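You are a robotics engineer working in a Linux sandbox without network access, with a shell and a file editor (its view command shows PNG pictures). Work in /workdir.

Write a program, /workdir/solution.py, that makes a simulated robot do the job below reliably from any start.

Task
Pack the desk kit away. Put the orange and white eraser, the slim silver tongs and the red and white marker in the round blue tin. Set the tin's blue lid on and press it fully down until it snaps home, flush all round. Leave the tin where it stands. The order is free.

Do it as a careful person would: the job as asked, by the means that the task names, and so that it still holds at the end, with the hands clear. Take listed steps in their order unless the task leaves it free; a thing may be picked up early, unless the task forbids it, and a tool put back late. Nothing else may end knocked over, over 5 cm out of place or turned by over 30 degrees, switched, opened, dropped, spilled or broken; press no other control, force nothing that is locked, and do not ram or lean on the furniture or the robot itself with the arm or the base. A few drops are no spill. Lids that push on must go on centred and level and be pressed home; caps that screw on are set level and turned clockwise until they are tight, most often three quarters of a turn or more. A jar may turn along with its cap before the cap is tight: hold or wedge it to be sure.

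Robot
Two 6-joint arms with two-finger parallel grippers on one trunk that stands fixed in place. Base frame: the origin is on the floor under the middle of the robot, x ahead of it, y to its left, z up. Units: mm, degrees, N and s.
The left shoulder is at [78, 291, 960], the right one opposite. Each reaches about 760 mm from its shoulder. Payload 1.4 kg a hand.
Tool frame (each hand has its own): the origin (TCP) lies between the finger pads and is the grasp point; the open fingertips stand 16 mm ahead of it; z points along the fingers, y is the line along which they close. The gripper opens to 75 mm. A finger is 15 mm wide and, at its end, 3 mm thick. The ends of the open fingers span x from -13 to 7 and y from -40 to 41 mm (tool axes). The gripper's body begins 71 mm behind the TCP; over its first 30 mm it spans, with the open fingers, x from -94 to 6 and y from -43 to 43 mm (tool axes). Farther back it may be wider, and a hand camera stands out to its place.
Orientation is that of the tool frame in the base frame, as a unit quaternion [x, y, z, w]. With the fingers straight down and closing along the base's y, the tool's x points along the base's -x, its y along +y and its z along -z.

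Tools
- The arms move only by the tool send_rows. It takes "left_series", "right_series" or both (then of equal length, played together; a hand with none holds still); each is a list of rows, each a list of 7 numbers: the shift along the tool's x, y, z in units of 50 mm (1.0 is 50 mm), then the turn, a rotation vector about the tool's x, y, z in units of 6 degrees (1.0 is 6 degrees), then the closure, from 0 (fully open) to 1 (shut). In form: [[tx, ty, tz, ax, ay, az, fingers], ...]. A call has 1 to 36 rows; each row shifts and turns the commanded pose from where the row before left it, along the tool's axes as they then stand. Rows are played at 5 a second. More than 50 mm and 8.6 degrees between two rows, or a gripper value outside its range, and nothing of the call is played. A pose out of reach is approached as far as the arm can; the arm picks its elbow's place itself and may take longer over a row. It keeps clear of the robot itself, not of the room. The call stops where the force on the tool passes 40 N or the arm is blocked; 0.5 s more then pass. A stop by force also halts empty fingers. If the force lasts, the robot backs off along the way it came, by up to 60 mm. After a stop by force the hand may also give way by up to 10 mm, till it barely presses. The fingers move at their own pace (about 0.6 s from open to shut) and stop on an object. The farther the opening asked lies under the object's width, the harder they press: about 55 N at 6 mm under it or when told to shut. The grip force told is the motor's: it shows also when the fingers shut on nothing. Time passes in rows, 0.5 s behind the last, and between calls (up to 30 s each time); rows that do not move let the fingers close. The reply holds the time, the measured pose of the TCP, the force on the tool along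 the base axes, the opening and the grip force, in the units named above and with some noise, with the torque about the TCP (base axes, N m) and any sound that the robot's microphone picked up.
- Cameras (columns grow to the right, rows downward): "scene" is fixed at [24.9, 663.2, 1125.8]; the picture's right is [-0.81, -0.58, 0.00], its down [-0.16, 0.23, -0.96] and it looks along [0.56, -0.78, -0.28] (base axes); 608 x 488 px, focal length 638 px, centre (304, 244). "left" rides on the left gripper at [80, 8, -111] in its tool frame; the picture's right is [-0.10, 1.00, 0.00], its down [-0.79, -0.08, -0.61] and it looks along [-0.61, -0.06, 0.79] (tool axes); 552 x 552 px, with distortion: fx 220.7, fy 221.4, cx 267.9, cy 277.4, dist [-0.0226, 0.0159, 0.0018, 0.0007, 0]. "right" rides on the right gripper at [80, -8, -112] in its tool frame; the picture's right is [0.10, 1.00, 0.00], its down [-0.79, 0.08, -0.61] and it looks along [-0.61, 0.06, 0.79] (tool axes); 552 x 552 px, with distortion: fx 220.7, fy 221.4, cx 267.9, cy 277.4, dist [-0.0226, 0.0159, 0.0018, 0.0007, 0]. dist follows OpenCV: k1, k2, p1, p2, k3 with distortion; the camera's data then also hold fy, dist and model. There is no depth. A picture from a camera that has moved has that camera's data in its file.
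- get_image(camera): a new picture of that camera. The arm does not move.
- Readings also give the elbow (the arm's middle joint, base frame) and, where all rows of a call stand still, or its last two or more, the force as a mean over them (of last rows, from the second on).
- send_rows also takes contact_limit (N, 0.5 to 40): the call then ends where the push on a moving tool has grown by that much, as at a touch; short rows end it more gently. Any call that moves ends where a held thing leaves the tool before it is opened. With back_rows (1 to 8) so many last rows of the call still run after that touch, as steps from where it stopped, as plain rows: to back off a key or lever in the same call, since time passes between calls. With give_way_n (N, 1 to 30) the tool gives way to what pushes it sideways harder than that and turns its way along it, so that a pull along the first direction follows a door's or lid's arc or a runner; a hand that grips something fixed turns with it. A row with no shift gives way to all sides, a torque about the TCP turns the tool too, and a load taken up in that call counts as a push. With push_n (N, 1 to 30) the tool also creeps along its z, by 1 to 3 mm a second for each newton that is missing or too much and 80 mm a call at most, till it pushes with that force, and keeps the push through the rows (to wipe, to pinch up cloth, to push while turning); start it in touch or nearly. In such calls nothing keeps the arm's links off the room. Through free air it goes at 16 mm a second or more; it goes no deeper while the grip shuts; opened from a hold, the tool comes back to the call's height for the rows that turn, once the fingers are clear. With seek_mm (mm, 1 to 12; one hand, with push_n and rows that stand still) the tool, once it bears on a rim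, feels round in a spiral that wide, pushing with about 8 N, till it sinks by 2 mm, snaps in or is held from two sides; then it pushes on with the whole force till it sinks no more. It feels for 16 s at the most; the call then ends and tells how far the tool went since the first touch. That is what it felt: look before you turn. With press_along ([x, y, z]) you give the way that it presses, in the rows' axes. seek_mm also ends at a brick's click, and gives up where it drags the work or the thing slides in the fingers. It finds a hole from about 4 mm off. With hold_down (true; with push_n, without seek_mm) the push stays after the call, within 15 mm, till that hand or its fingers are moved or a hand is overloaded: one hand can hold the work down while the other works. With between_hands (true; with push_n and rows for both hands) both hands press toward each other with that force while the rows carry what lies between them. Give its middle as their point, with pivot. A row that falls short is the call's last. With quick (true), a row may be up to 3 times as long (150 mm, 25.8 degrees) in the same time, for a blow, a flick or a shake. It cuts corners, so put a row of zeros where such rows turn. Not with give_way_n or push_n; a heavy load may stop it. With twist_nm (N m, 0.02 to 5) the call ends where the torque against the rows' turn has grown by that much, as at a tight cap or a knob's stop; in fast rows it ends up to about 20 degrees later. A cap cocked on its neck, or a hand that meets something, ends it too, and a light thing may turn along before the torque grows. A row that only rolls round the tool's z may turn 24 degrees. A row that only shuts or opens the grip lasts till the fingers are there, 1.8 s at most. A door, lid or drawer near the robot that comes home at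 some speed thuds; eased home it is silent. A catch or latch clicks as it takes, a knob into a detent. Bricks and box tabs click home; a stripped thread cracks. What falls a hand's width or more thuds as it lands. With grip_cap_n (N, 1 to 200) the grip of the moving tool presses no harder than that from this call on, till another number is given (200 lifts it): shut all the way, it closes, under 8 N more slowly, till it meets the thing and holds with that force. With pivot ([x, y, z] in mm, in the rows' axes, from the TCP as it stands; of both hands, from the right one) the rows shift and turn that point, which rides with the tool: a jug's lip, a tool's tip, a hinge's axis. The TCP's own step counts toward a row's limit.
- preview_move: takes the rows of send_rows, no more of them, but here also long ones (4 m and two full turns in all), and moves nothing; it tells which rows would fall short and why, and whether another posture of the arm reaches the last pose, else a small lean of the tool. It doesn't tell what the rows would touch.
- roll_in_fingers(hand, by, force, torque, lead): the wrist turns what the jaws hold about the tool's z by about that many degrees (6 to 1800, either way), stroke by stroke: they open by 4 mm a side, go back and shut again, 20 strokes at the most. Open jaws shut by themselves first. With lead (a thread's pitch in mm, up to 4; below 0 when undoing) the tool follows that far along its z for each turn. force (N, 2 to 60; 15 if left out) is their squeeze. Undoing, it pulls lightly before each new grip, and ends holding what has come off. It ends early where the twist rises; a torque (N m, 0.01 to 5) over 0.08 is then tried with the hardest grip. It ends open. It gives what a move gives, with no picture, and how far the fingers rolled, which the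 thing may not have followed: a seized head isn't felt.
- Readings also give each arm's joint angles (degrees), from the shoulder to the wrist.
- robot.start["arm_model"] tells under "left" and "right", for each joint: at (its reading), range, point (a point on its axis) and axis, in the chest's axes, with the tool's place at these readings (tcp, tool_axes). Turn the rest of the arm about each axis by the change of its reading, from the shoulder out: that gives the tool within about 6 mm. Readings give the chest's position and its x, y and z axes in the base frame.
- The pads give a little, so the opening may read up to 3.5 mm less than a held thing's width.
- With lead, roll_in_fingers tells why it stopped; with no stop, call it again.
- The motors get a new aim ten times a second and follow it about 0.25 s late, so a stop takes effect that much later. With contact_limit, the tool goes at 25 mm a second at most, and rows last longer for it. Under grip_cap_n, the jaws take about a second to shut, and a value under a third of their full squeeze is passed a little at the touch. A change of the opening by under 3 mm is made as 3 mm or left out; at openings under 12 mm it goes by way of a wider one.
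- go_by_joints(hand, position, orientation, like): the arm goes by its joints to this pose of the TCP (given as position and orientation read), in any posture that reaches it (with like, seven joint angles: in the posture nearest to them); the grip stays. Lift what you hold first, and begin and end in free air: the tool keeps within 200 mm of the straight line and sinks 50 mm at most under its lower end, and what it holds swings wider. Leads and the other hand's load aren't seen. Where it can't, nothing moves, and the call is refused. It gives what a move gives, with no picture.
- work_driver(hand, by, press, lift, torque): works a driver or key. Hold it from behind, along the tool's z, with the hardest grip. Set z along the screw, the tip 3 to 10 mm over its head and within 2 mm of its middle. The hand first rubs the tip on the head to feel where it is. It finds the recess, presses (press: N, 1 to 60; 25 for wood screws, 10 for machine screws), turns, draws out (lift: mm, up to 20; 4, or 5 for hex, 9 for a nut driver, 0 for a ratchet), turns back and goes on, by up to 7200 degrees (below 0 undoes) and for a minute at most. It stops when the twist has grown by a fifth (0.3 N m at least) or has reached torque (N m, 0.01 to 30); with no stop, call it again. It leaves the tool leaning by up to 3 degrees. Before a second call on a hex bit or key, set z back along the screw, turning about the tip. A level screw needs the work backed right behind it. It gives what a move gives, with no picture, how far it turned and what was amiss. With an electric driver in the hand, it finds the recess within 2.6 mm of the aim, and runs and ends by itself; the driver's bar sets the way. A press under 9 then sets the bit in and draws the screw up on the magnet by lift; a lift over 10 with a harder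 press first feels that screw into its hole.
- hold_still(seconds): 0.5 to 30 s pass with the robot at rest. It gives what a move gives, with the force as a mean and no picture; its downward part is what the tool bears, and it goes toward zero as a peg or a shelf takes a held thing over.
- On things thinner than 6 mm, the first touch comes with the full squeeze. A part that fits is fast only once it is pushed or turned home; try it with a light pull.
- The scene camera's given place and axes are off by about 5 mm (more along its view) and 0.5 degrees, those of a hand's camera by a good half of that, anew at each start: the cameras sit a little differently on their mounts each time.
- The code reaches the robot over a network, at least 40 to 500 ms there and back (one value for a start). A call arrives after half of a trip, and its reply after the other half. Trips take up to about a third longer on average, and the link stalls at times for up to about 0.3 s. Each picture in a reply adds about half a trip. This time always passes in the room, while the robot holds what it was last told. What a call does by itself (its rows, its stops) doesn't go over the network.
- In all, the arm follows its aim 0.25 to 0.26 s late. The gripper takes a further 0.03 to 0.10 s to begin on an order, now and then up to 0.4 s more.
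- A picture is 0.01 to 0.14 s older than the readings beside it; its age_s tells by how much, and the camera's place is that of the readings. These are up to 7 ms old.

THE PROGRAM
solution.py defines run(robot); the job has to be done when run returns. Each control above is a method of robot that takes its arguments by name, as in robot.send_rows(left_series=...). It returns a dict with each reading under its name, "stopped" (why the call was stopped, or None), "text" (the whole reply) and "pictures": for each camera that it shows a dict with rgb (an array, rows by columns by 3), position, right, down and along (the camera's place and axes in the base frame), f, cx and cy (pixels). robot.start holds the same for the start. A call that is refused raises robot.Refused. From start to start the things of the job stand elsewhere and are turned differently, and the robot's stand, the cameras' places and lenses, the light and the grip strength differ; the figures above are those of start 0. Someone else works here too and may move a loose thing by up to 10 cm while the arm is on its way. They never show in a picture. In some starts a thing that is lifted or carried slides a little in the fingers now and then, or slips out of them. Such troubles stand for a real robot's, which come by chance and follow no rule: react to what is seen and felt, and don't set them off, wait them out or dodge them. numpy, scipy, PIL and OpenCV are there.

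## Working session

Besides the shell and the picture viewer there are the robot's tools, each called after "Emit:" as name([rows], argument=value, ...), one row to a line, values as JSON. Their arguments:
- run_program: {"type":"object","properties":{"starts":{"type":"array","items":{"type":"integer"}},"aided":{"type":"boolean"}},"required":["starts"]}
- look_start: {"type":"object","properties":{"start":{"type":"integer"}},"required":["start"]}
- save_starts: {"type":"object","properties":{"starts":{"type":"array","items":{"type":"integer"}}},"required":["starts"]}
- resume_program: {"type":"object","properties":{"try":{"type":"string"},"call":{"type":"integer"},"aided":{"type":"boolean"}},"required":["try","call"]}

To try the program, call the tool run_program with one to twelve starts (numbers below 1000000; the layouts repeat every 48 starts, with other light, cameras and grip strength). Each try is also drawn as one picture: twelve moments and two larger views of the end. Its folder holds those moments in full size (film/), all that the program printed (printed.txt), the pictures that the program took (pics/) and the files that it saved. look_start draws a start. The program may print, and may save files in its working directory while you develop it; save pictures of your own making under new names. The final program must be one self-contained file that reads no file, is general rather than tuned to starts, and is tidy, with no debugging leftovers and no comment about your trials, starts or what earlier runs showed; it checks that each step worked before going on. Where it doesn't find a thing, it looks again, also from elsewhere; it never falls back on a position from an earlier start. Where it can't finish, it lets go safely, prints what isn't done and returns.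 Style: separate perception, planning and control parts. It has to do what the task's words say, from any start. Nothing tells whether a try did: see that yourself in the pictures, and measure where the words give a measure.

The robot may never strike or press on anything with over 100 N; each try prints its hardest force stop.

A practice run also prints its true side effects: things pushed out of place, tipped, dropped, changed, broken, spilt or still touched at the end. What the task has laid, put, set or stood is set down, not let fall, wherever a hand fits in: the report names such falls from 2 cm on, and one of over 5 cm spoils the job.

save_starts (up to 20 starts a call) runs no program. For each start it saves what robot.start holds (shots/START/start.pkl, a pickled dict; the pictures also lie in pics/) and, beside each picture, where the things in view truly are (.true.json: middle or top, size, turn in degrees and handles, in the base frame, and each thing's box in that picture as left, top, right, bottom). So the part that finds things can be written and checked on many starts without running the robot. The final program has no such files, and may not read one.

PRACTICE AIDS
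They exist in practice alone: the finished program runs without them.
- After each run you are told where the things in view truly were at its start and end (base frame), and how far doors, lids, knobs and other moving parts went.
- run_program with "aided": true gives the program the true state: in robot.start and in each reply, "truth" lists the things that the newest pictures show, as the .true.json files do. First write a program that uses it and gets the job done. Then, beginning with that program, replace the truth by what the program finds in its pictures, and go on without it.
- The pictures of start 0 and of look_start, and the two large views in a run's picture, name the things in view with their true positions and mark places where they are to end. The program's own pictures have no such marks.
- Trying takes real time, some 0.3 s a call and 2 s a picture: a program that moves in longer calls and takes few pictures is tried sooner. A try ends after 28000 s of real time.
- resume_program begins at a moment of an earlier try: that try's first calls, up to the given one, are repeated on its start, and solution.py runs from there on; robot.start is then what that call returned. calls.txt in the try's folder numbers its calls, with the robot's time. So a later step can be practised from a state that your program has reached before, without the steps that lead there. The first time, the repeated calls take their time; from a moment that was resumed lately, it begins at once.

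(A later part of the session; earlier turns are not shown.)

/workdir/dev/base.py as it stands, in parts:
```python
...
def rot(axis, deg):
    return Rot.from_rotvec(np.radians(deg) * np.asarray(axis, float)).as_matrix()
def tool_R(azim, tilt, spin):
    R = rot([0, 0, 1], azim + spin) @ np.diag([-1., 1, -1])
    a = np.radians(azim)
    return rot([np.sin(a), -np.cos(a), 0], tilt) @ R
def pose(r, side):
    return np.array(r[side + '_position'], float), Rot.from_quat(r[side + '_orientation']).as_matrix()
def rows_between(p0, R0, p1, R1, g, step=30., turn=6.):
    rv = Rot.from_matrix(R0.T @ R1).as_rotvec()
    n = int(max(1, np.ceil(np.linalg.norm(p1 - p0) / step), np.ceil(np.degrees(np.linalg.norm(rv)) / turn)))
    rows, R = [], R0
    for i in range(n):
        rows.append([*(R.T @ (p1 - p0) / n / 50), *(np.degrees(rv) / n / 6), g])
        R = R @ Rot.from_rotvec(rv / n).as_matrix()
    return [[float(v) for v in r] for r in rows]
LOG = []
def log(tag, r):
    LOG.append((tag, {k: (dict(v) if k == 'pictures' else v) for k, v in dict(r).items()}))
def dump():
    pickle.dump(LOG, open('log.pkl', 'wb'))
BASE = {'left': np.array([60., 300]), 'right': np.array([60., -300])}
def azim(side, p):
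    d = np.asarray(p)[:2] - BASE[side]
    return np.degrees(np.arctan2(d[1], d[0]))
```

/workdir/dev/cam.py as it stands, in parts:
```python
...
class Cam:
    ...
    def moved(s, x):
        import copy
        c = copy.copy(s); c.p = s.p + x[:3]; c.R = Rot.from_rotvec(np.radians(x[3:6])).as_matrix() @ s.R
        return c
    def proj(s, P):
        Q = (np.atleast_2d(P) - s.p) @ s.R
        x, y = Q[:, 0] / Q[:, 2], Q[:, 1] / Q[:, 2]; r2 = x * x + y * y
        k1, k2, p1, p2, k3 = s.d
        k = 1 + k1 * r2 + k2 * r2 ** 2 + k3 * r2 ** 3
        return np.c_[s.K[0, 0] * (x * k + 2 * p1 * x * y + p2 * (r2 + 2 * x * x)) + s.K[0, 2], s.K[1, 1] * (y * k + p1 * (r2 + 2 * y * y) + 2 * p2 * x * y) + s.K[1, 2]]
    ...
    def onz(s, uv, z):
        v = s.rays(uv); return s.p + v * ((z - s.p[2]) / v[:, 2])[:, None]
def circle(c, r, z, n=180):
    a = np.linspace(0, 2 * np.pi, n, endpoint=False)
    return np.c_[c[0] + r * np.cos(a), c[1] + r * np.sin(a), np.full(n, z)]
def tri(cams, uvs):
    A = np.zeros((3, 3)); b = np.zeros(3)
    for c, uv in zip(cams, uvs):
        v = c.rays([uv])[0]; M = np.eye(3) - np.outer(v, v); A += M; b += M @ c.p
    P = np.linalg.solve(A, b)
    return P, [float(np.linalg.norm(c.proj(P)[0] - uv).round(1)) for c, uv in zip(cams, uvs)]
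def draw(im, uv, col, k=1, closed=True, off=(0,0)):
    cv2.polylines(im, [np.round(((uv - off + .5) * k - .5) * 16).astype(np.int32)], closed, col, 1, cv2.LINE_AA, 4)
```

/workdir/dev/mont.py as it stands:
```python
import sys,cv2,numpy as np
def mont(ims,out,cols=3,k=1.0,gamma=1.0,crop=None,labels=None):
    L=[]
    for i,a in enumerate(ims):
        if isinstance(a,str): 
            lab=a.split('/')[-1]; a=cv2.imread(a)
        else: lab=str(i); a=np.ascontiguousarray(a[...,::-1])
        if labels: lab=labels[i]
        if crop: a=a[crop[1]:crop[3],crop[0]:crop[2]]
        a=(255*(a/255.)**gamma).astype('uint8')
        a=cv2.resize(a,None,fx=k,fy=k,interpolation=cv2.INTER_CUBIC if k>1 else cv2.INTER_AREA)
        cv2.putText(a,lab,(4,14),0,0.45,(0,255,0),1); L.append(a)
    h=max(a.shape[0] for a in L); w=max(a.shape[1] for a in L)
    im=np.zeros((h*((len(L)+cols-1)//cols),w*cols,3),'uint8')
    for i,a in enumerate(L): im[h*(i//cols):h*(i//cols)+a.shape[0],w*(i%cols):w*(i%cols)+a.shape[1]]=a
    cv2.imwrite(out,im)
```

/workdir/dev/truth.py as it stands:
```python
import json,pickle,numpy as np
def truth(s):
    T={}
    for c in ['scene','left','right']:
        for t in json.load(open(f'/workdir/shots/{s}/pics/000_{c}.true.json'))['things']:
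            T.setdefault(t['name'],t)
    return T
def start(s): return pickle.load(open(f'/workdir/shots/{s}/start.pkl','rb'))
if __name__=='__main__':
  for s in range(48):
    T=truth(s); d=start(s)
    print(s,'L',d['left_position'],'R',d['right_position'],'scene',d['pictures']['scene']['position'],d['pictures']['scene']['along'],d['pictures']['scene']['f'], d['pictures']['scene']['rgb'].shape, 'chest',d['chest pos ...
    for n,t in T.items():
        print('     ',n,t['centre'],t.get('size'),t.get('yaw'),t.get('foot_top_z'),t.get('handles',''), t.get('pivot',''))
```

View /workdir/dev/z.png

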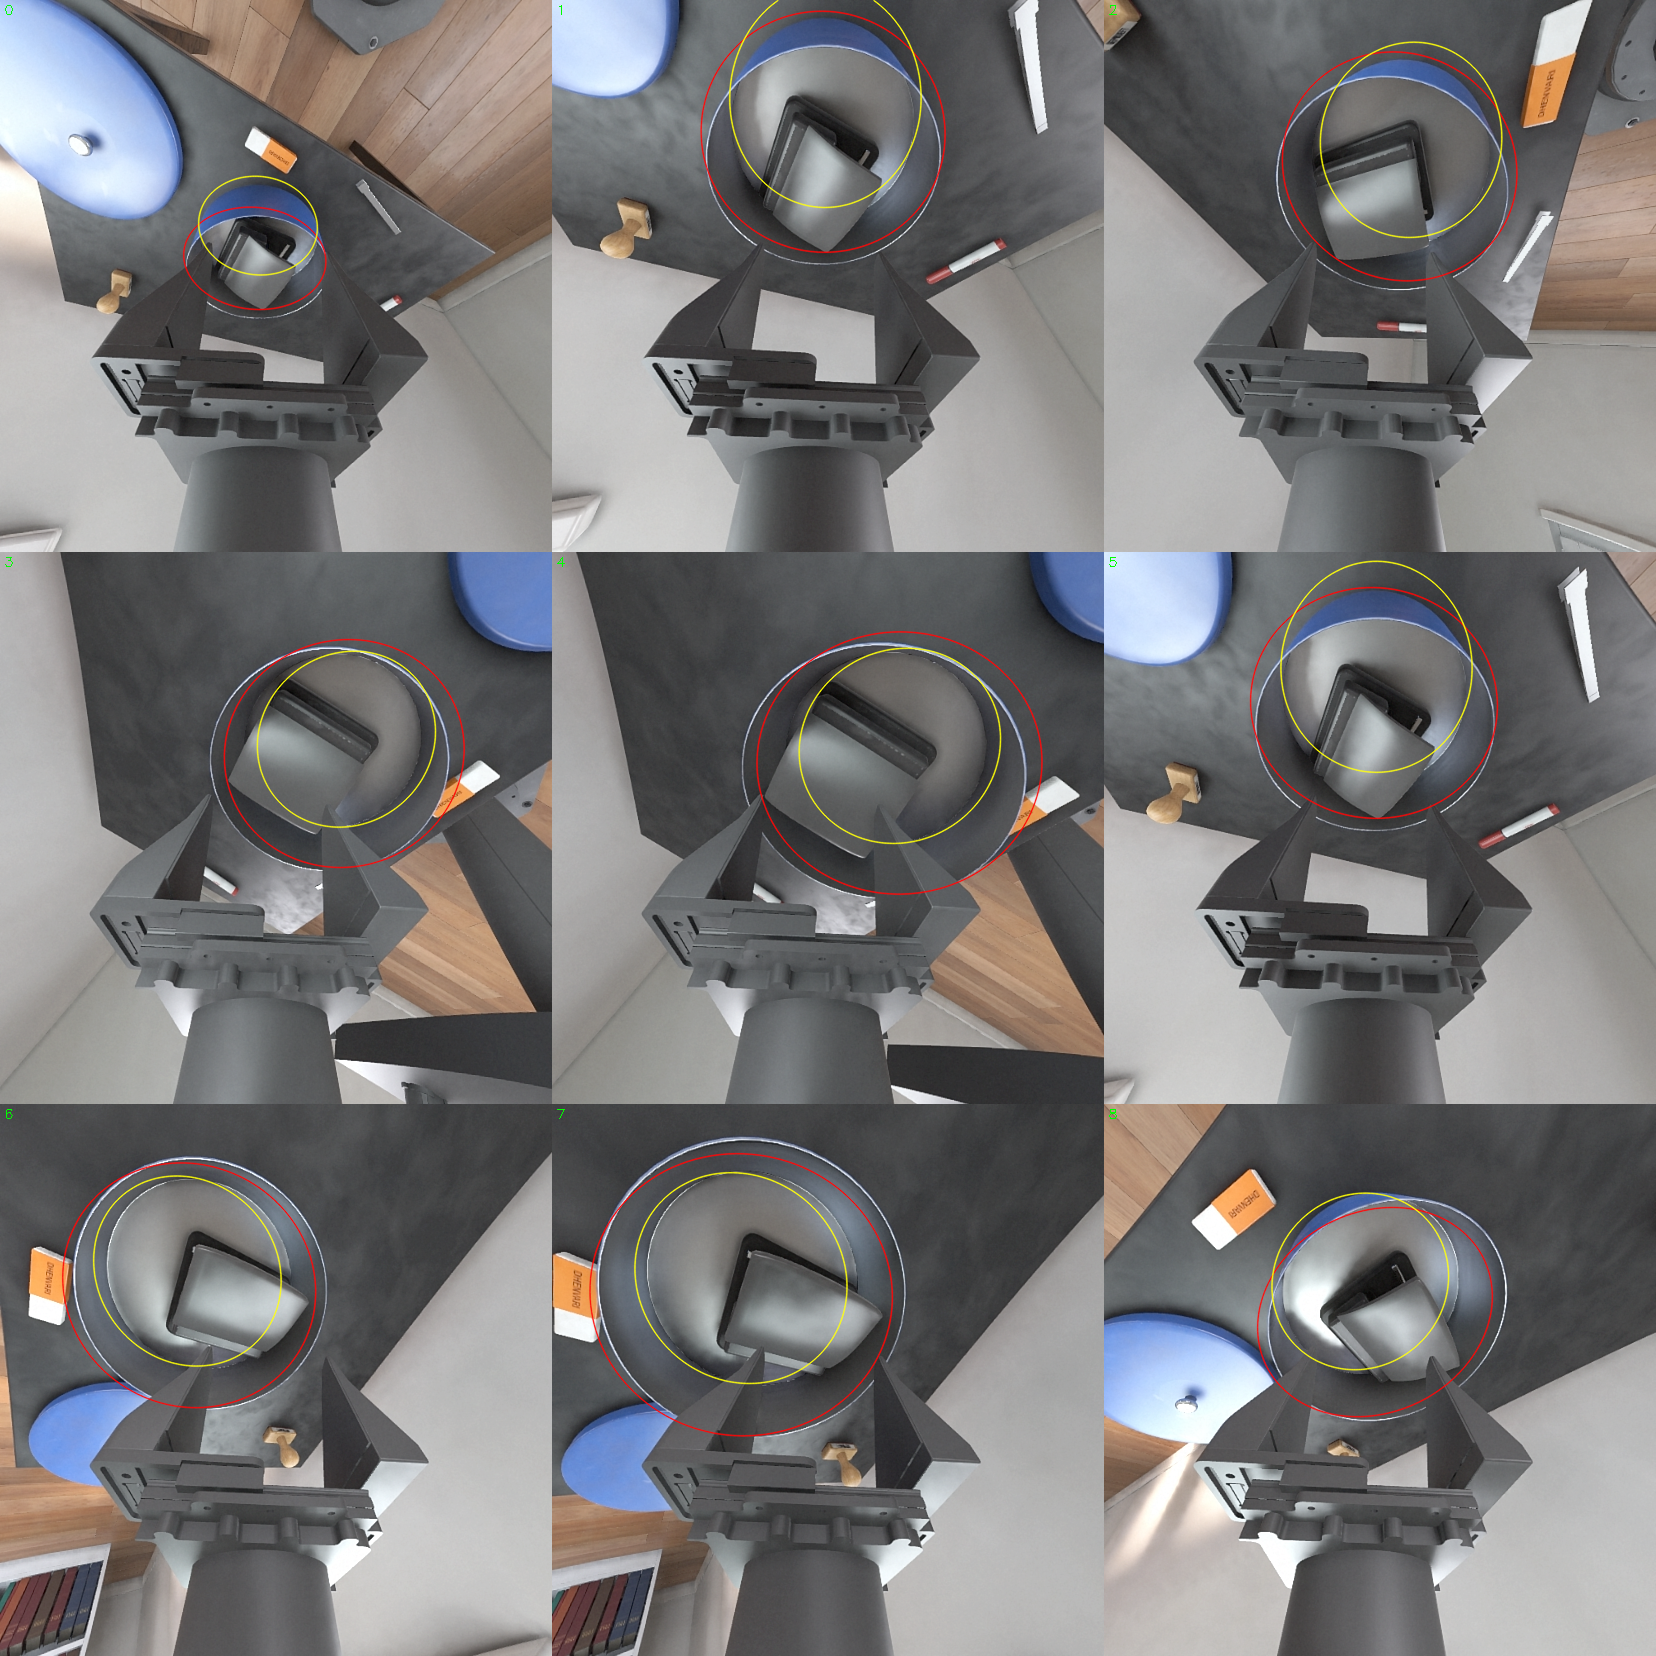

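```bash
cd /workdir; cat > dev/fit1.py <<'E'
import sys; sys.path.insert(0,'/workdir/dev')
from cam import *; from mont import *
def strip(img, uv, nrm, half, step=0.5):
    o=np.arange(-half,half+1e-6,step)
    X=uv[:,0,None]+nrm[:,0,None]*o; Y=uv[:,1,None]+nrm[:,1,None]*o
    ok=(X>1)&(X<img.shape[1]-2)&(Y>1)&(Y<img.shape[0]-2)
    return o, map_coordinates(img,[Y,X],order=1,mode='nearest'), ok
def normals(cam,P):
    uv=cam.proj(P); t=np.roll(uv,-1,0)-np.roll(uv,1,0); t/=np.linalg.norm(t,axis=1)[:,None]
    n=np.c_[t[:,1],-t[:,0]]
    if np.sum((uv-uv.mean(0))*n)<0: n=-n
    return uv,n
def peaks(resp,o,ok,thr,k=3):
    out=[]
    for i in range(len(resp)):
        r=resp[i]; m=np.where((r[1:-1]>r[:-2])&(r[1:-1]>=r[2:])&(r[1:-1]>thr)&ok[i,1:-1])[0]+1
        for j in m[np.argsort(-r[m])][:k]:
            d=0.5*(r[j-1]-r[j+1])/(r[j-1]-2*r[j]+r[j+1]-1e-9)
            out.append((i,o[j]+d*(o[1]-o[0]),r[j]))
    return np.array(out).reshape(-1,3)
def ridge(S,w=5):
    return np.minimum(S-np.roll(S,w,1),S-np.roll(S,-w,1))
def find_rim(cam,c,half=45):
    g=np.log(gaussian_filter(cam.rgb.astype(float).mean(2),0.6)+10)
    P=circle(c,97.5,810,240); uv,n=normals(cam,P)
    o,S,ok=strip(g,uv,n,half); r=ridge(S); ok[:,:5]=ok[:,-5:]=False
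    pk=peaks(r,o,ok,0.05); idx=pk[:,0].astype(int); pts=uv[idx]+n[idx]*pk[:,1:2]
    Q=cam.onz(pts,810)[:,:2]
    rng=np.random.default_rng(0); best=(0,None)
    for _ in range(3000):
        a,b,d=Q[rng.choice(len(Q),3,replace=False)]
        A=2*np.array([b-a,d-a]); 
        if abs(np.linalg.det(A))<1000: continue
        m=np.linalg.solve(A,[b@b-a@a,d@d-a@a]); R=np.linalg.norm(a-m)
        if not 85<R<112: continue
        inl=np.abs(np.linalg.norm(Q-m,axis=1)-R)<2
        if inl.sum()>best[0]: best=(inl.sum(),inl)
    return pts[best[1]],pts
def circ_res(cam,pts,c,r,z):
    Q=cam.onz(pts,z); d=Q[:,:2]-c; L=np.linalg.norm(d,axis=1)
    near=np.c_[c+d/L[:,None]*r,np.full(len(L),z)]
    tan=np.c_[-d[:,1],d[:,0],0*L]/L[:,None]
    u=cam.proj(near); t=cam.proj(near+tan)-u; t/=np.linalg.norm(t,axis=1)[:,None]
    return (pts-u)[:,0]*t[:,1]-(pts-u)[:,1]*t[:,0]
if __name__=='__main__':
    L=pickle.load(open('/workdir/runs/005_start1/log.pkl','rb'))
    cams=[Cam(r['pictures']['right']) for t,r in L]; c=np.array([570.,-87]); ims=[]; out=[]
    for cam in cams:
        pts,allp=find_rim(cam,c)
        for it in range(3):
            s=least_squares(lambda x:np.r_[circ_res(cam.moved(x),pts,c,97.5,810),x[5]*3,x[:3]*0.02],np.zeros(6),loss='soft_l1',f_scale=0.5)
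            pts=allp[np.abs(circ_res(cam.moved(s.x),allp,c,97.5,810))<1.2]
        c2=cam.moved(s.x); out.append(c2); print(s.x.round(2),len(pts),np.std(circ_res(c2,pts,c,97.5,810)).round(2))
        im=cam.rgb.copy(); draw(im,c2.proj(circle(c,97.5,810)),(255,0,0)); draw(im,c2.proj(circle(c,96,729)),(255,255,0))
        draw(im,c2.proj(circle((520,-327),101,740)),(0,255,0))
        for z in (729,767): draw(im,c2.proj(np.array([[590+a*57.5,-87+b*52.5,z] for a,b in [(1,1),(1,-1),(-1,-1),(-1,1)]])),(0,255,255))
        ims.append(im)
    mont(ims,'/workdir/dev/z.png',3,1.2,0.8,(0,0,552,380)); pickle.dump(out,open('/workdir/dev/c1.pkl','wb'))
E
python3 dev/fit1.py
```

```text
[ 6.8 -8.1  1.2  0.3  3.  -0. ] 185 0.26
[ 0.6 -8.3 -1.5  0.7  3.1 -0. ] 237 0.15
[ 4.4 -7.8 -4.8  0.1  3.1 -0. ] 223 0.17
[ 5.3 -6.9 -9.9 -0.1  3.3 -0. ] 211 0.18
[ 4.6 -6.8 -9.9 -0.1  3.1 -0. ] 201 0.23
[ 1.  -8.  -2.1  0.6  3.2 -0. ] 224 0.15
[ 7.1 -9.8 -0.1  1.4  3.6 -0. ] 214 0.17
[  6.8 -10.2  -0.4   1.4   3.5  -0. ] 201 0.2
[  7.7 -11.6   1.7   1.    3.2  -0. ] 196 0.19/workdir/dev/cam.py:38: RuntimeWarning: invalid value encountered in cast
  cv2.polylines(im, [np.round(((uv - off + .5) * k - .5) * 16).astype(np.int32)], closed, col, 1, cv2.LINE_AA, 4)
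```

View /workdir/dev/z.png

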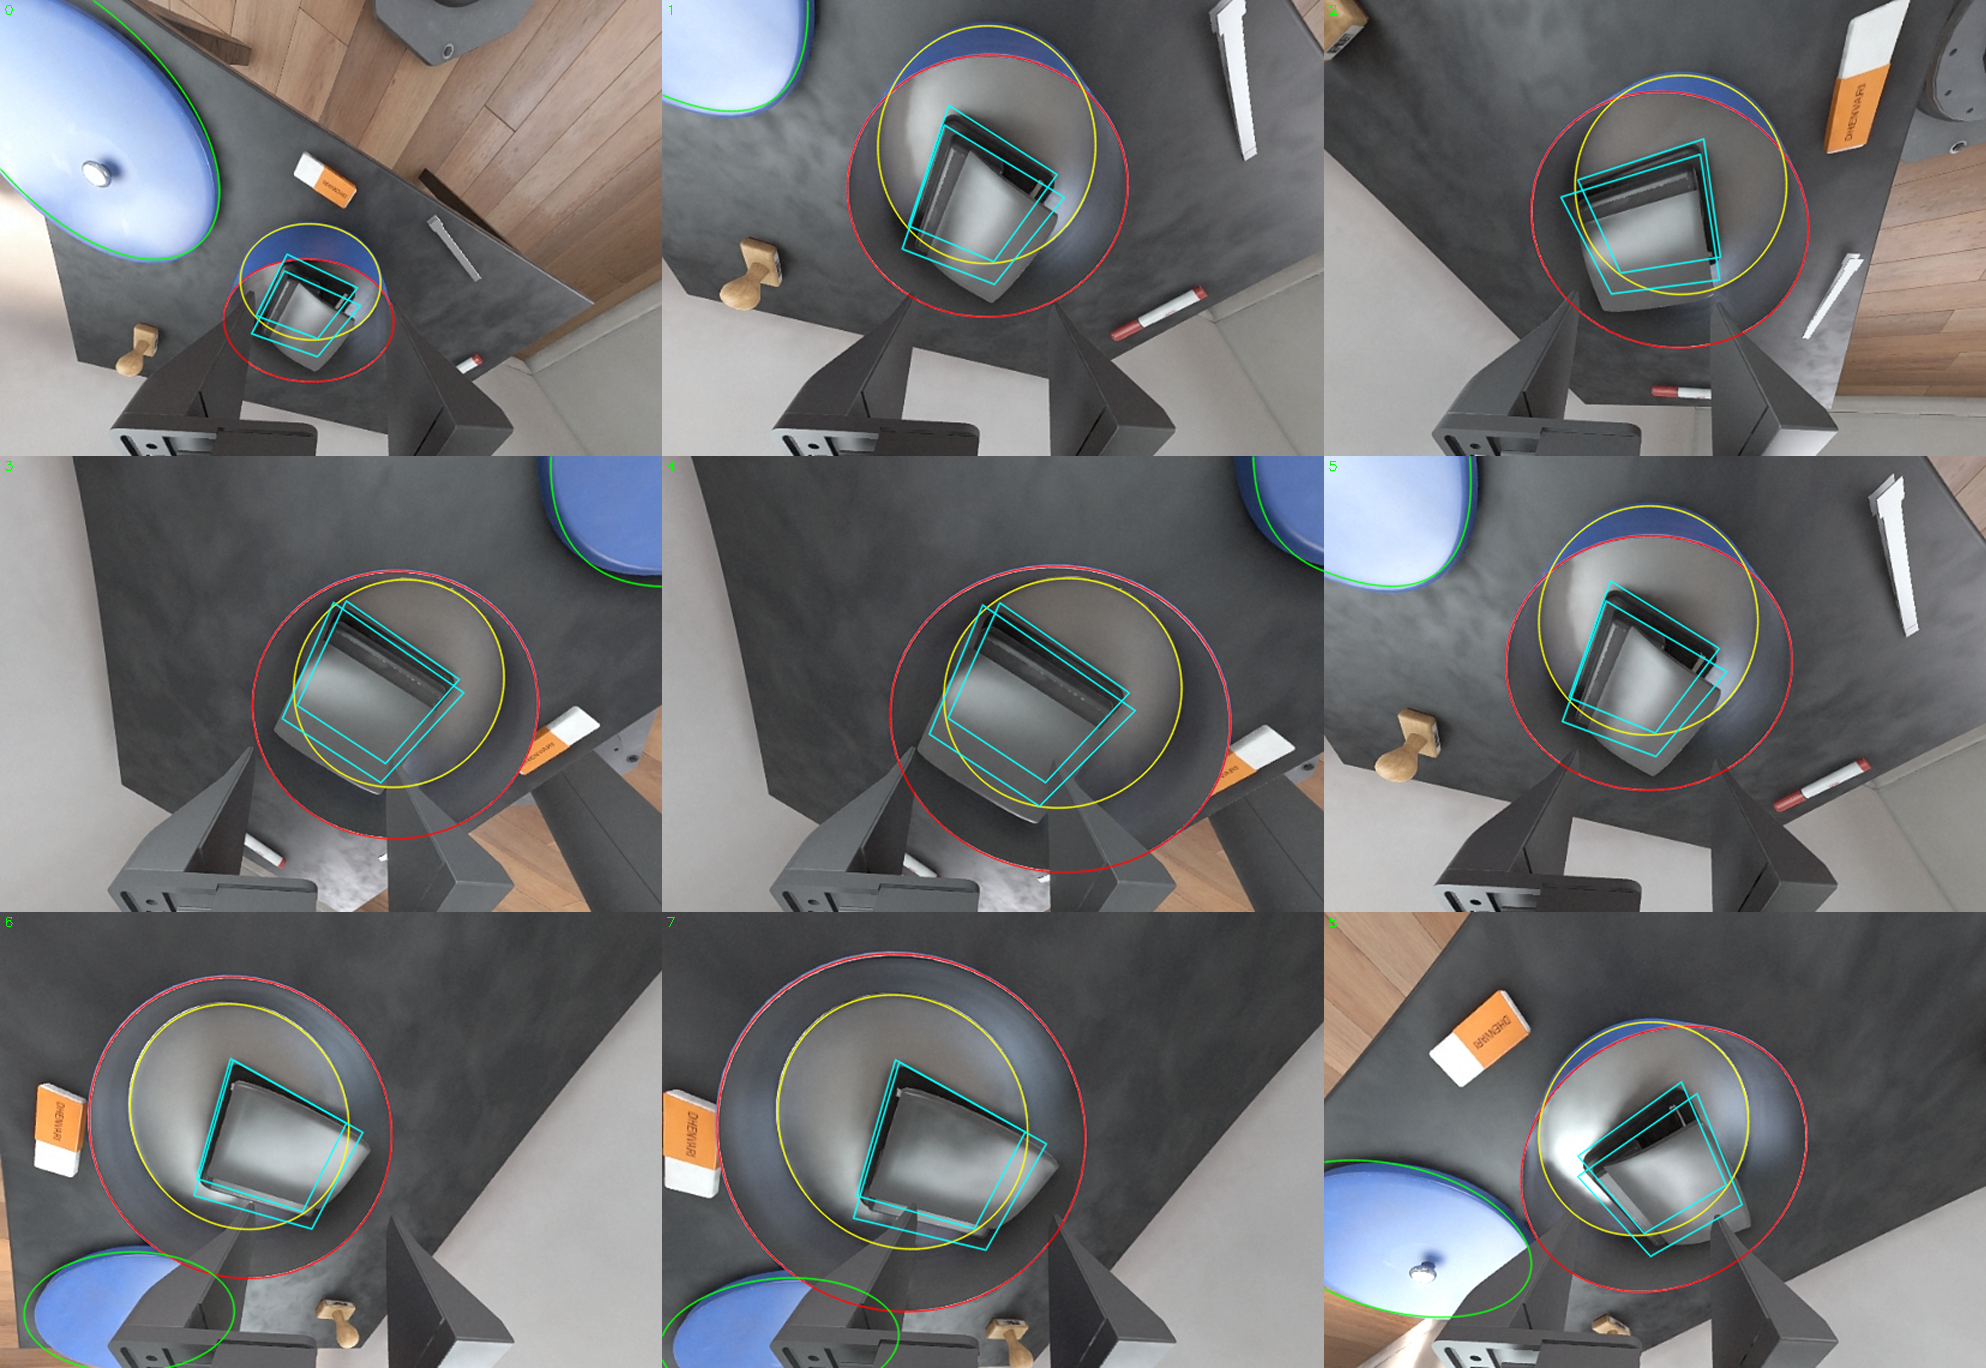

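```bash
cd /workdir; cat > dev/t2.py <<'E'
import sys; sys.path.insert(0,'/workdir/dev')
from cam import *; from mont import *
C=pickle.load(open('/workdir/dev/c1.pkl','rb'))
off={2:(608,0),4:(0,544),7:(608,544),8:(1216,544)}
def T(d):
    P,e=tri([C[i] for i in d],[(np.array(v)-off[i]+.5)/1.6-.5+(80,40) for i,v in d.items()]); return P-(570,-87,0),e
print('near high',T({2:(1000,332),4:(372,968),7:(800,714),8:(1590,760)}))
print('far high',T({2:(850,350),4:(212,875),7:(1008,818),8:(1657,895)}))
print('near low',T({2:(980,190),4:(462,843),7:(757,860),8:(1463,822)}))
print('far low',T({2:(820,232),4:(288,737),8:(1545,922)}))
print('skirt near',T({2:(975,160),4:(473,820),8:(1450,835)}))
# ortho views
ims=[]
for i,z in [(1,740),(2,740),(7,740),(8,740),(4,740),(0,740)]:
    g=np.arange(-110,110,0.4); X,Y=np.meshgrid(g,g)
    uv=C[i].proj(np.c_[570-Y.ravel(),-87-X.ravel(),np.full(X.size,z)]).astype('float32').reshape(*X.shape,2)
    a=cv2.remap(C[i].rgb,uv[...,0],uv[...,1],cv2.INTER_CUBIC)
    for t in range(-100,101,20):
        k=int((t+110)/0.4); a[k,::6]=(255,0,0); a[::6,k]=(255,0,0)
    ims.append(a)
mont(ims,'/workdir/dev/z.png',3,1,0.6)
E
python3 dev/t2.py
```

```text
near high (array([-34.8,  42.6, 800.4]), [1.6, 1.4, 1.6, 1.5])
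far high (array([ 71.1,  45.5, 801.8]), [1.9, 1.1, 1.7, 2.3])
near low (array([-31.5, -31.7, 768.7]), [2.4, 2.5, 0.6, 1.3])
far low (array([ 70.8, -29.5, 769.9]), [0.7, 0.8, 0.1])
skirt near (array([-29.2, -43.7, 764.1]), [4.2, 1.3, 2.8])
```

View /workdir/dev/z.png

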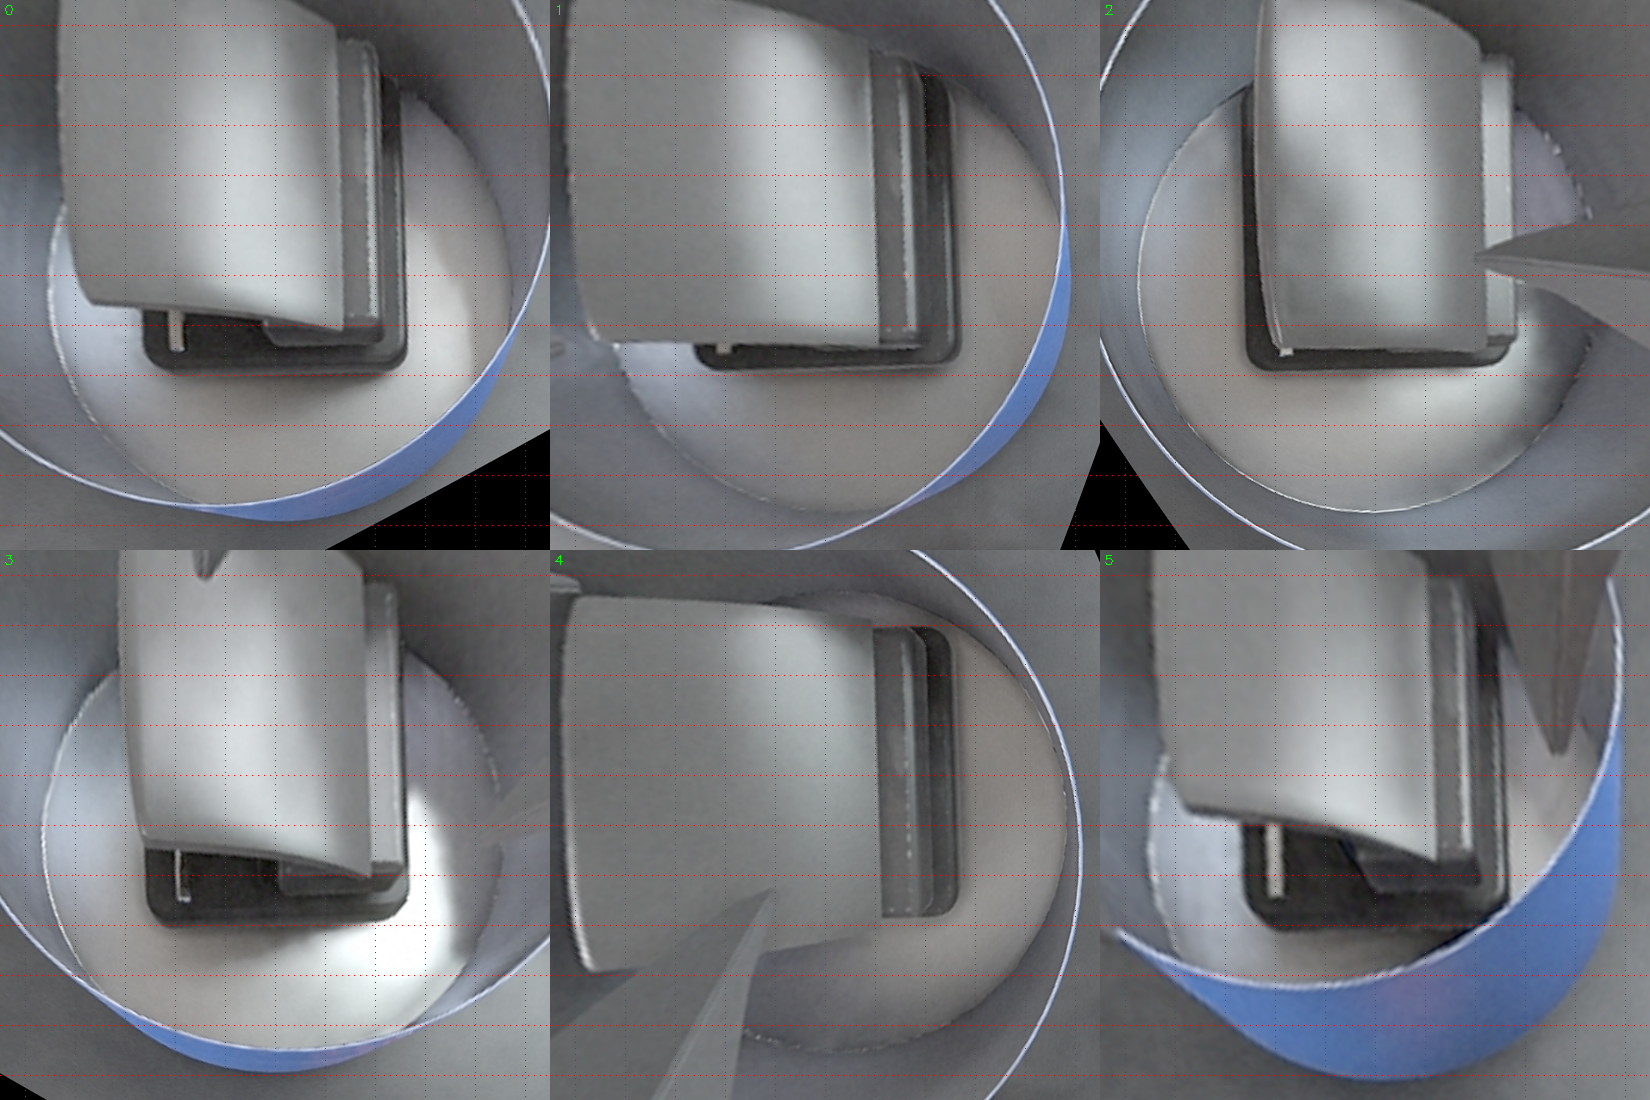

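```bash
cd /workdir; cat > dev/t3.py <<'E'
import sys; sys.path.insert(0,'/workdir/dev')
from cam import *; from mont import *; from truth import *
from base import pose
ims=[]
def ortho(c,p,R,fn,ra,rb,res=0.25):
    A,B=np.meshgrid(np.arange(*ra,res),np.arange(*rb,res))
    P=fn(A.ravel(),B.ravel())@R.T+p
    uv=c.proj(P).astype('float32').reshape(*A.shape,2)
    a=cv2.remap(c.rgb,uv[...,0],uv[...,1],cv2.INTER_CUBIC); a=(255*(a/255.)**0.6).astype('uint8')
    for t in range(-200,200,10):
        if ra[0]<=t<ra[1]: a[::(2 if t==0 else 8),int((t-ra[0])/res)]=(255,0,0)
        if rb[0]<=t<rb[1]: a[int((t-rb[0])/res),::(2 if t==0 else 8)]=(255,0,0)
    return a
d=start(0); p,R=pose(d,'right'); c=Cam(d['pictures']['right'])
ims.append(ortho(c,p,R,lambda a,b:np.c_[0*a+4,a,b],(-80,80),(-100,30)))
p,R=pose(d,'left'); c=Cam(d['pictures']['scene'])
ims.append(ortho(c,p,R,lambda a,b:np.c_[a,0*a+39,b],(-120,40),(-100,30)))
ims.append(ortho(c,p,R,lambda a,b:np.c_[a,0*a+8,b],(-110,130),(-180,30),0.4))
for s in (6,):
  d=start(s); c=Cam(d['pictures']['scene'])
  for side in ('right','left'):
    p,R=pose(d,side)
    ims.append(ortho(c,p,R,lambda a,b:np.c_[0*a,a,b],(-80,80),(-100,30)))
d=start(8); c=Cam(d['pictures']['scene']);p,R=pose(d,'right')
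ims.append(ortho(c,p,R,lambda a,b:np.c_[a,0*a-39,b],(-120,40),(-100,30)))
mont(ims,'/workdir/dev/z.png',3,1,1)
E
python3 dev/t3.py
```

```text
(no output)
```

View /workdir/dev/z.png

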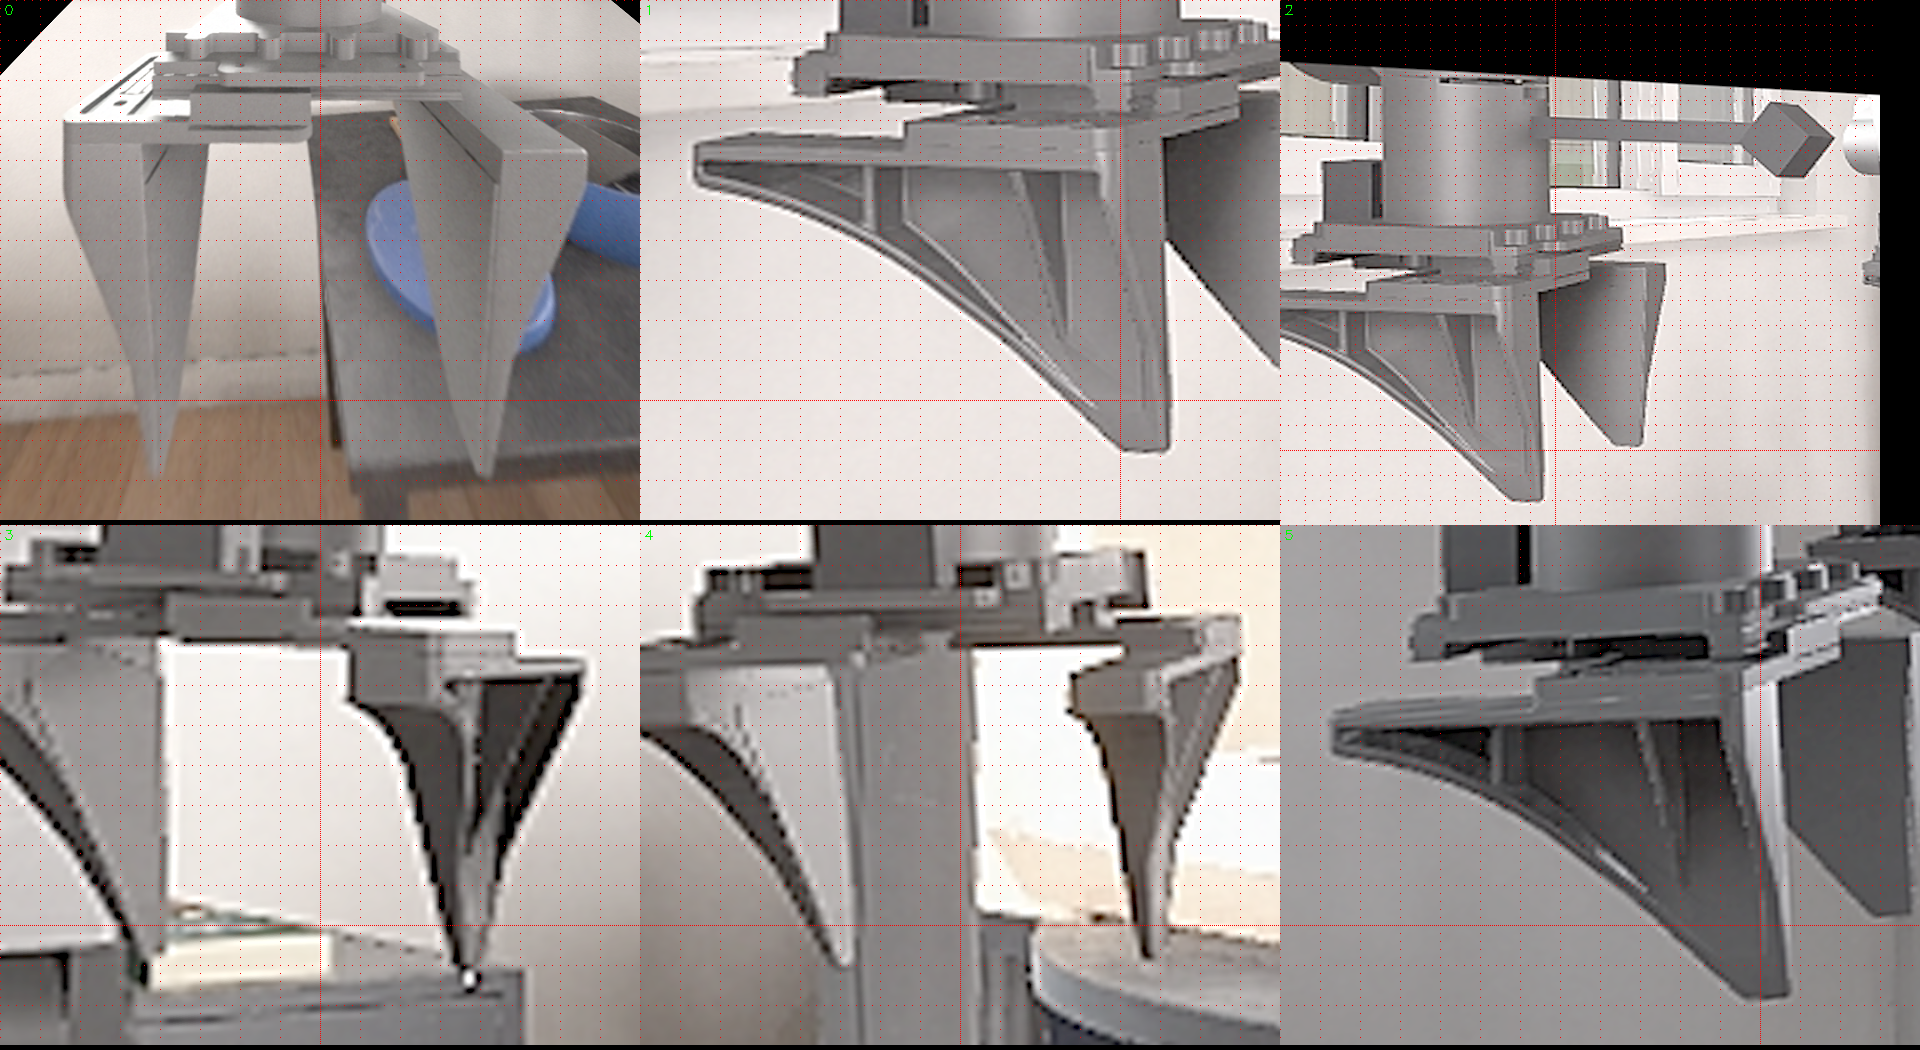

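```bash
cd /workdir
cat >> dev/base.py <<'E'

class Arm:
    """closed-form kinematics"""
    J = [0, 1, 3, 4, 5, 6]
    def __init__(s, start, side):
        m = start['arm_model'][side]
        s.side = side; s.sg = 1. if side == 'left' else -1.
        C = np.array(start['chest axes']).T; c = np.array(start['chest position'])
        s.at = np.array(m['at'])[s.J]; s.rng = np.array(m['range'])[s.J]
        s.pt = np.array(m['point'])[s.J] @ C.T + c
        ax = np.array(m['axis'])[s.J] @ C.T
        s.ax = ax / np.linalg.norm(ax, axis=1)[:, None]
        s.p0 = C @ np.array(m['tcp']) + c
        s.R0 = Rot.from_matrix(C @ np.array(m['tool_axes']).T).as_matrix()
    def fk(s, q, full=False):
        R, t = np.eye(3), np.zeros(3); P, A = [], []
        for i in range(6):
            P.append(R @ s.pt[i] + t); A.append(R @ s.ax[i])
            Ri = rot(s.ax[i], q[i] - s.at[i]); t = R @ (s.pt[i] - Ri @ s.pt[i]) + t; R = R @ Ri
        if full: return R @ s.p0 + t, R @ s.R0, np.array(P), np.array(A)
        return R @ s.p0 + t, R @ s.R0
    def ik(s, p, R):
        p = np.asarray(p, float); x, y, z = R[..., 0], R[..., 1], R[..., 2]
        W = p - 166.3 * z - 44. * x - np.array([60, 300 * s.sg, 960.])
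        az = np.arctan2(W[..., 1], W[..., 0]); ca, sa = np.cos(az), np.sin(az)
        zr = z[..., 0] * ca + z[..., 1] * sa; zn = -z[..., 0] * sa + z[..., 1] * ca
        pit = np.arctan2(-z[..., 2], zr)
        r = np.hypot(W[..., 0], W[..., 1]) - 20 - 74 * np.cos(pit); h = W[..., 2] + 74 * np.sin(pit)
        d = np.hypot(r, h); L1, L2 = 264., np.hypot(245, 60); off = np.degrees(np.arctan2(60, 245))
        bend = np.arccos(np.clip((d * d - L1 * L1 - L2 * L2) / (2 * L1 * L2), -1, 1))
        q2 = np.degrees(np.arctan2(r, h) - np.arctan2(L2 * np.sin(bend), L1 + L2 * np.cos(bend)))
        q3 = np.degrees(bend) + off
        q4 = np.degrees(pit) + 90 - q2 - q3
        a5 = np.stack([np.sin(pit) * ca, np.sin(pit) * sa, np.cos(pit)], -1)
        q5 = 90 + s.sg * np.degrees(np.arcsin(zn))
        q6 = s.sg * np.degrees(np.arctan2(-(a5 * y).sum(-1), -(a5 * x).sum(-1)))
        return np.stack([-s.sg * np.degrees(az), q2, q3, q4, q5, q6], -1), L1 + L2 - d
    def ok(s, p, R, m=8):
        q, sl = s.ik(p, R)
        return (sl > m) & np.all((q > s.rng[:, 0] + 2) & (q < s.rng[:, 1] - 2), -1)
E
python3 - <<'E'
import sys; sys.path.insert(0,'/workdir/dev')
from truth import *; from base import *
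d=start(0)
for side in ['left','right']:
    k=Arm(d,side)
    for q in [[20,40,70,50,100,30],[-30,60,40,30,70,-80]]:
        print(k.ik(*k.fk(q)))
E
```

```text
(array([ 20. ,  40. ,  69.9,  50. , 100. ,  30. ]), np.float64(60.787582480498315))
(array([-30.,  60.,  40.,  30.,  70., -80.]), np.float64(13.419635831146422))
(array([ 20. ,  40. ,  70.1,  50. , 100. ,  30. ]), np.float64(61.0458945585122))
(array([-30.,  60.,  40.,  30.,  70., -80.]), np.float64(13.499916168095183))
```

```bash
cd /workdir; cat dev/base.py > solution.py; cat >> solution.py <<'E'
def run(robot):
    r = robot.start
    T = {t['name']: t for t in r['truth']}
    tin = np.array(T['stamp tin']['centre'][:2])
    cmd = {s: pose(r, s) for s in ('left', 'right')}
    arms = {s: Arm(r, s) for s in cmd}
    rng = np.random.default_rng(1)
    def go(side, p, R, tag, step=30., turn=7., hold=0):
        rows = rows_between(*cmd[side], p, R, 0, step, turn) + [[0.] * 7] * hold
        for i in range(0, len(rows), 36):
            r = robot.send_rows(**{side + '_series': rows[i:i + 36]})
        cmd[side] = (p, R)
        d = {k: v for k, v in r.items() if k not in ('pictures', 'truth')}
        d.update(side=side, cp=p, cR=R)
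        if r['stopped']: print(tag, r['stopped'])
        LOG.append((tag, d)); return d
    park = {s: (np.array([270., y, 1000]), tool_R(0, 10, 0)) for s, y in (('left', 330), ('right', -330))}
    for s in cmd: go(s, *park[s], 'park')
    for side in cmd:
        poses = []
        while len(poses) < 16:
            p = np.r_[tin + rng.uniform(-170, 170, 2), rng.uniform(870, 980)]
            R = tool_R(azim(side, p) + 0, rng.uniform(0, 45), rng.uniform(-100, 100))
            R = rot([np.cos(np.radians(azim(side, p))), np.sin(np.radians(azim(side, p))), 0], rng.uniform(-20, 20)) @ R
            if not arms[side].ok(p, R, 6): continue
            c = p + R @ [80, 0, -111]; v = R.T @ (np.r_[tin, 810] - c)
            if c[2] < 900: continue
            if np.degrees(np.arccos(v @ np.array([-.3, 0, .95]) / np.linalg.norm(v))) > 25: continue
            poses.append((arms[side].ik(p, R)[0][5], p, R))
        poses.sort(key=lambda t: t[0])
        for _, p, R in poses:
            q0, q1 = arms[side].ik(*cmd[side])[0], arms[side].ik(p, R)[0]
            n = int(np.abs(q1 - q0).max() / 40) + 1
            for k in range(1, n):
                pm, Rm = arms[side].fk(q0 + (q1 - q0) * k / n); pm[2] = max(pm[2], 880)
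                go(side, pm, Rm, 'via')
            d = go(side, p, R, 'view', hold=2)
            d['pic'] = dict(robot.get_image(camera=side)['pictures'][side])
        p = np.r_[BASE[side] + (tin - BASE[side]) * 520 / np.linalg.norm(tin - BASE[side]), 880]; R = tool_R(azim(side, p), 25, 0)
        go(side, p + [0, 0, 30], tool_R(azim(side, p), 25, 50), 'via')
        go(side, p, R, 'step')
        for ax in (2, 0, 1):
            for dd in [3] * 5 + [-3] * 10 + [3] * 5:
                p = p + dd * np.eye(3)[ax]
                go(side, p, R, 'step')
        go(side, *park[side], 'park')
    LOG.append(('start', {k: v for k, v in robot.start.items()}))
    dump()
E
```

```text
(no output)
```

Emit:
run_program(starts=[2,7,20], aided=true)

```text
start 2: the program ran to its end; ended at 217 s after 205 calls; force stops 0; side effects: none; picture: runs/006_start2/film.png
truly, at the start (base frame, mm): eraser middle [428.0, -22.0, 731.0], turned 123.0 degrees; stamp tin middle [570.0, 25.0, 767.0], turned 180.0 degrees; stamp tongs middle [474.0, 175.0, 726.0], turned 69.0 degrees; marker pen middle [652.0, 208.0, 734.0], turned 8.0 degrees; lid middle [520.0, -215.0, 742.0], turned 180.0 degrees; stamp tongs leg middle [484.0, 171.0, 731.0], turned to -0.0 degrees (shut 0.0, open 4.0); hole punch lever middle [590.0, 35.0, 787.0], turned to -0.0 degrees (shut 0.0, open 16.0); hole punch middle [590.0, 25.0, 748.0], turned 180.0 degrees
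truly, at the end (base frame, mm): eraser middle [428.0, -22.0, 731.0], turned 123.0 degrees; stamp tin middle [570.0, 25.0, 767.0], turned 180.0 degrees; stamp tongs middle [474.0, 175.0, 726.0], turned 69.0 degrees; marker pen middle [652.0, 208.0, 734.0], turned 8.0 degrees; lid middle [520.0, -215.0, 742.0], turned 180.0 degrees; stamp tongs leg middle [484.0, 171.0, 731.0], turned to -0.0 degrees (shut 0.0, open 4.0)
truly, parts that move: stamp tongs leg turns from 0 (shut) to 4 (open) degrees: -0 at the start, -0 to -0 on the way, -0 at the end; hole punch lever turns from 0 (shut) to 16 (open) degrees: -0 at the start, -0 to -0 on the way, -0 at the end

start 7: the program ran to its end; ended at 214 s after 202 calls; force stops 0; side effects: none; picture: runs/006_start7/film.png
truly, at the start (base frame, mm): eraser middle [485.0, -76.0, 731.0], turned -92.0 degrees; stamp tin middle [620.0, -74.0, 767.0], turned 180.0 degrees; stamp tongs middle [512.0, 116.0, 726.0], turned -158.0 degrees; marker pen middle [638.0, 186.0, 734.0], turned -169.0 degrees; lid middle [570.0, -314.0, 742.0], turned 180.0 degrees; stamp tongs leg middle [508.0, 125.0, 731.0], turned to -0.0 degrees (shut 0.0, open 4.0); hole punch lever middle [640.0, -64.0, 787.0], turned to -0.0 degrees (shut 0.0, open 16.0); hole punch middle [640.0, -74.0, 748.0], turned 180.0 degrees
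truly, at the end (base frame, mm): eraser middle [485.0, -76.0, 731.0], turned -92.0 degrees; stamp tin middle [620.0, -74.0, 767.0], turned 180.0 degrees; stamp tongs middle [512.0, 116.0, 726.0], turned -158.0 degrees; marker pen middle [638.0, 186.0, 734.0], turned -169.0 degrees; lid middle [570.0, -314.0, 742.0], turned 180.0 degrees; stamp tongs leg middle [508.0, 125.0, 731.0], turned to -0.0 degrees (shut 0.0, open 4.0)
truly, parts that move: stamp tongs leg turns from 0 (shut) to 4 (open) degrees: -0 at the start, -0 to -0 on the way, -0 at the end; hole punch lever turns from 0 (shut) to 16 (open) degrees: -0 at the start, -0 to -0 on the way, -0 at the end

start 20: the program ran to its end; ended at 198 s after 202 calls; force stops 0; side effects: none; picture: runs/006_start20/film.png
truly, at the start (base frame, mm): eraser middle [528.0, 48.0, 731.0], turned -85.0 degrees; stamp tin middle [656.0, 50.0, 767.0], turned 180.0 degrees; stamp tongs middle [530.0, 224.0, 726.0], turned -179.0 degrees; marker pen middle [730.0, 244.0, 734.0], turned 115.0 degrees; lid middle [606.0, -190.0, 742.0], turned -180.0 degrees; stamp tongs leg middle [530.0, 234.0, 731.0], turned to -0.0 degrees (shut 0.0, open 4.0); hole punch lever middle [676.0, 60.0, 787.0], turned to -0.0 degrees (shut 0.0, open 16.0)
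truly, at the end (base frame, mm): eraser middle [528.0, 48.0, 731.0], turned -85.0 degrees; stamp tin middle [656.0, 50.0, 767.0], turned 180.0 degrees; stamp tongs middle [530.0, 224.0, 726.0], turned -179.0 degrees; marker pen middle [730.0, 244.0, 734.0], turned 115.0 degrees; lid middle [606.0, -190.0, 742.0], turned -180.0 degrees; stamp tongs leg middle [530.0, 234.0, 731.0], turned to -0.0 degrees (shut 0.0, open 4.0)
truly, parts that move: stamp tongs leg turns from 0 (shut) to 4 (open) degrees: -0 at the start, -0 to -0 on the way, -0 at the end; hole punch lever turns from 0 (shut) to 16 (open) degrees: -0 at the start, -0 to -0 on the way, -0 at the end
```

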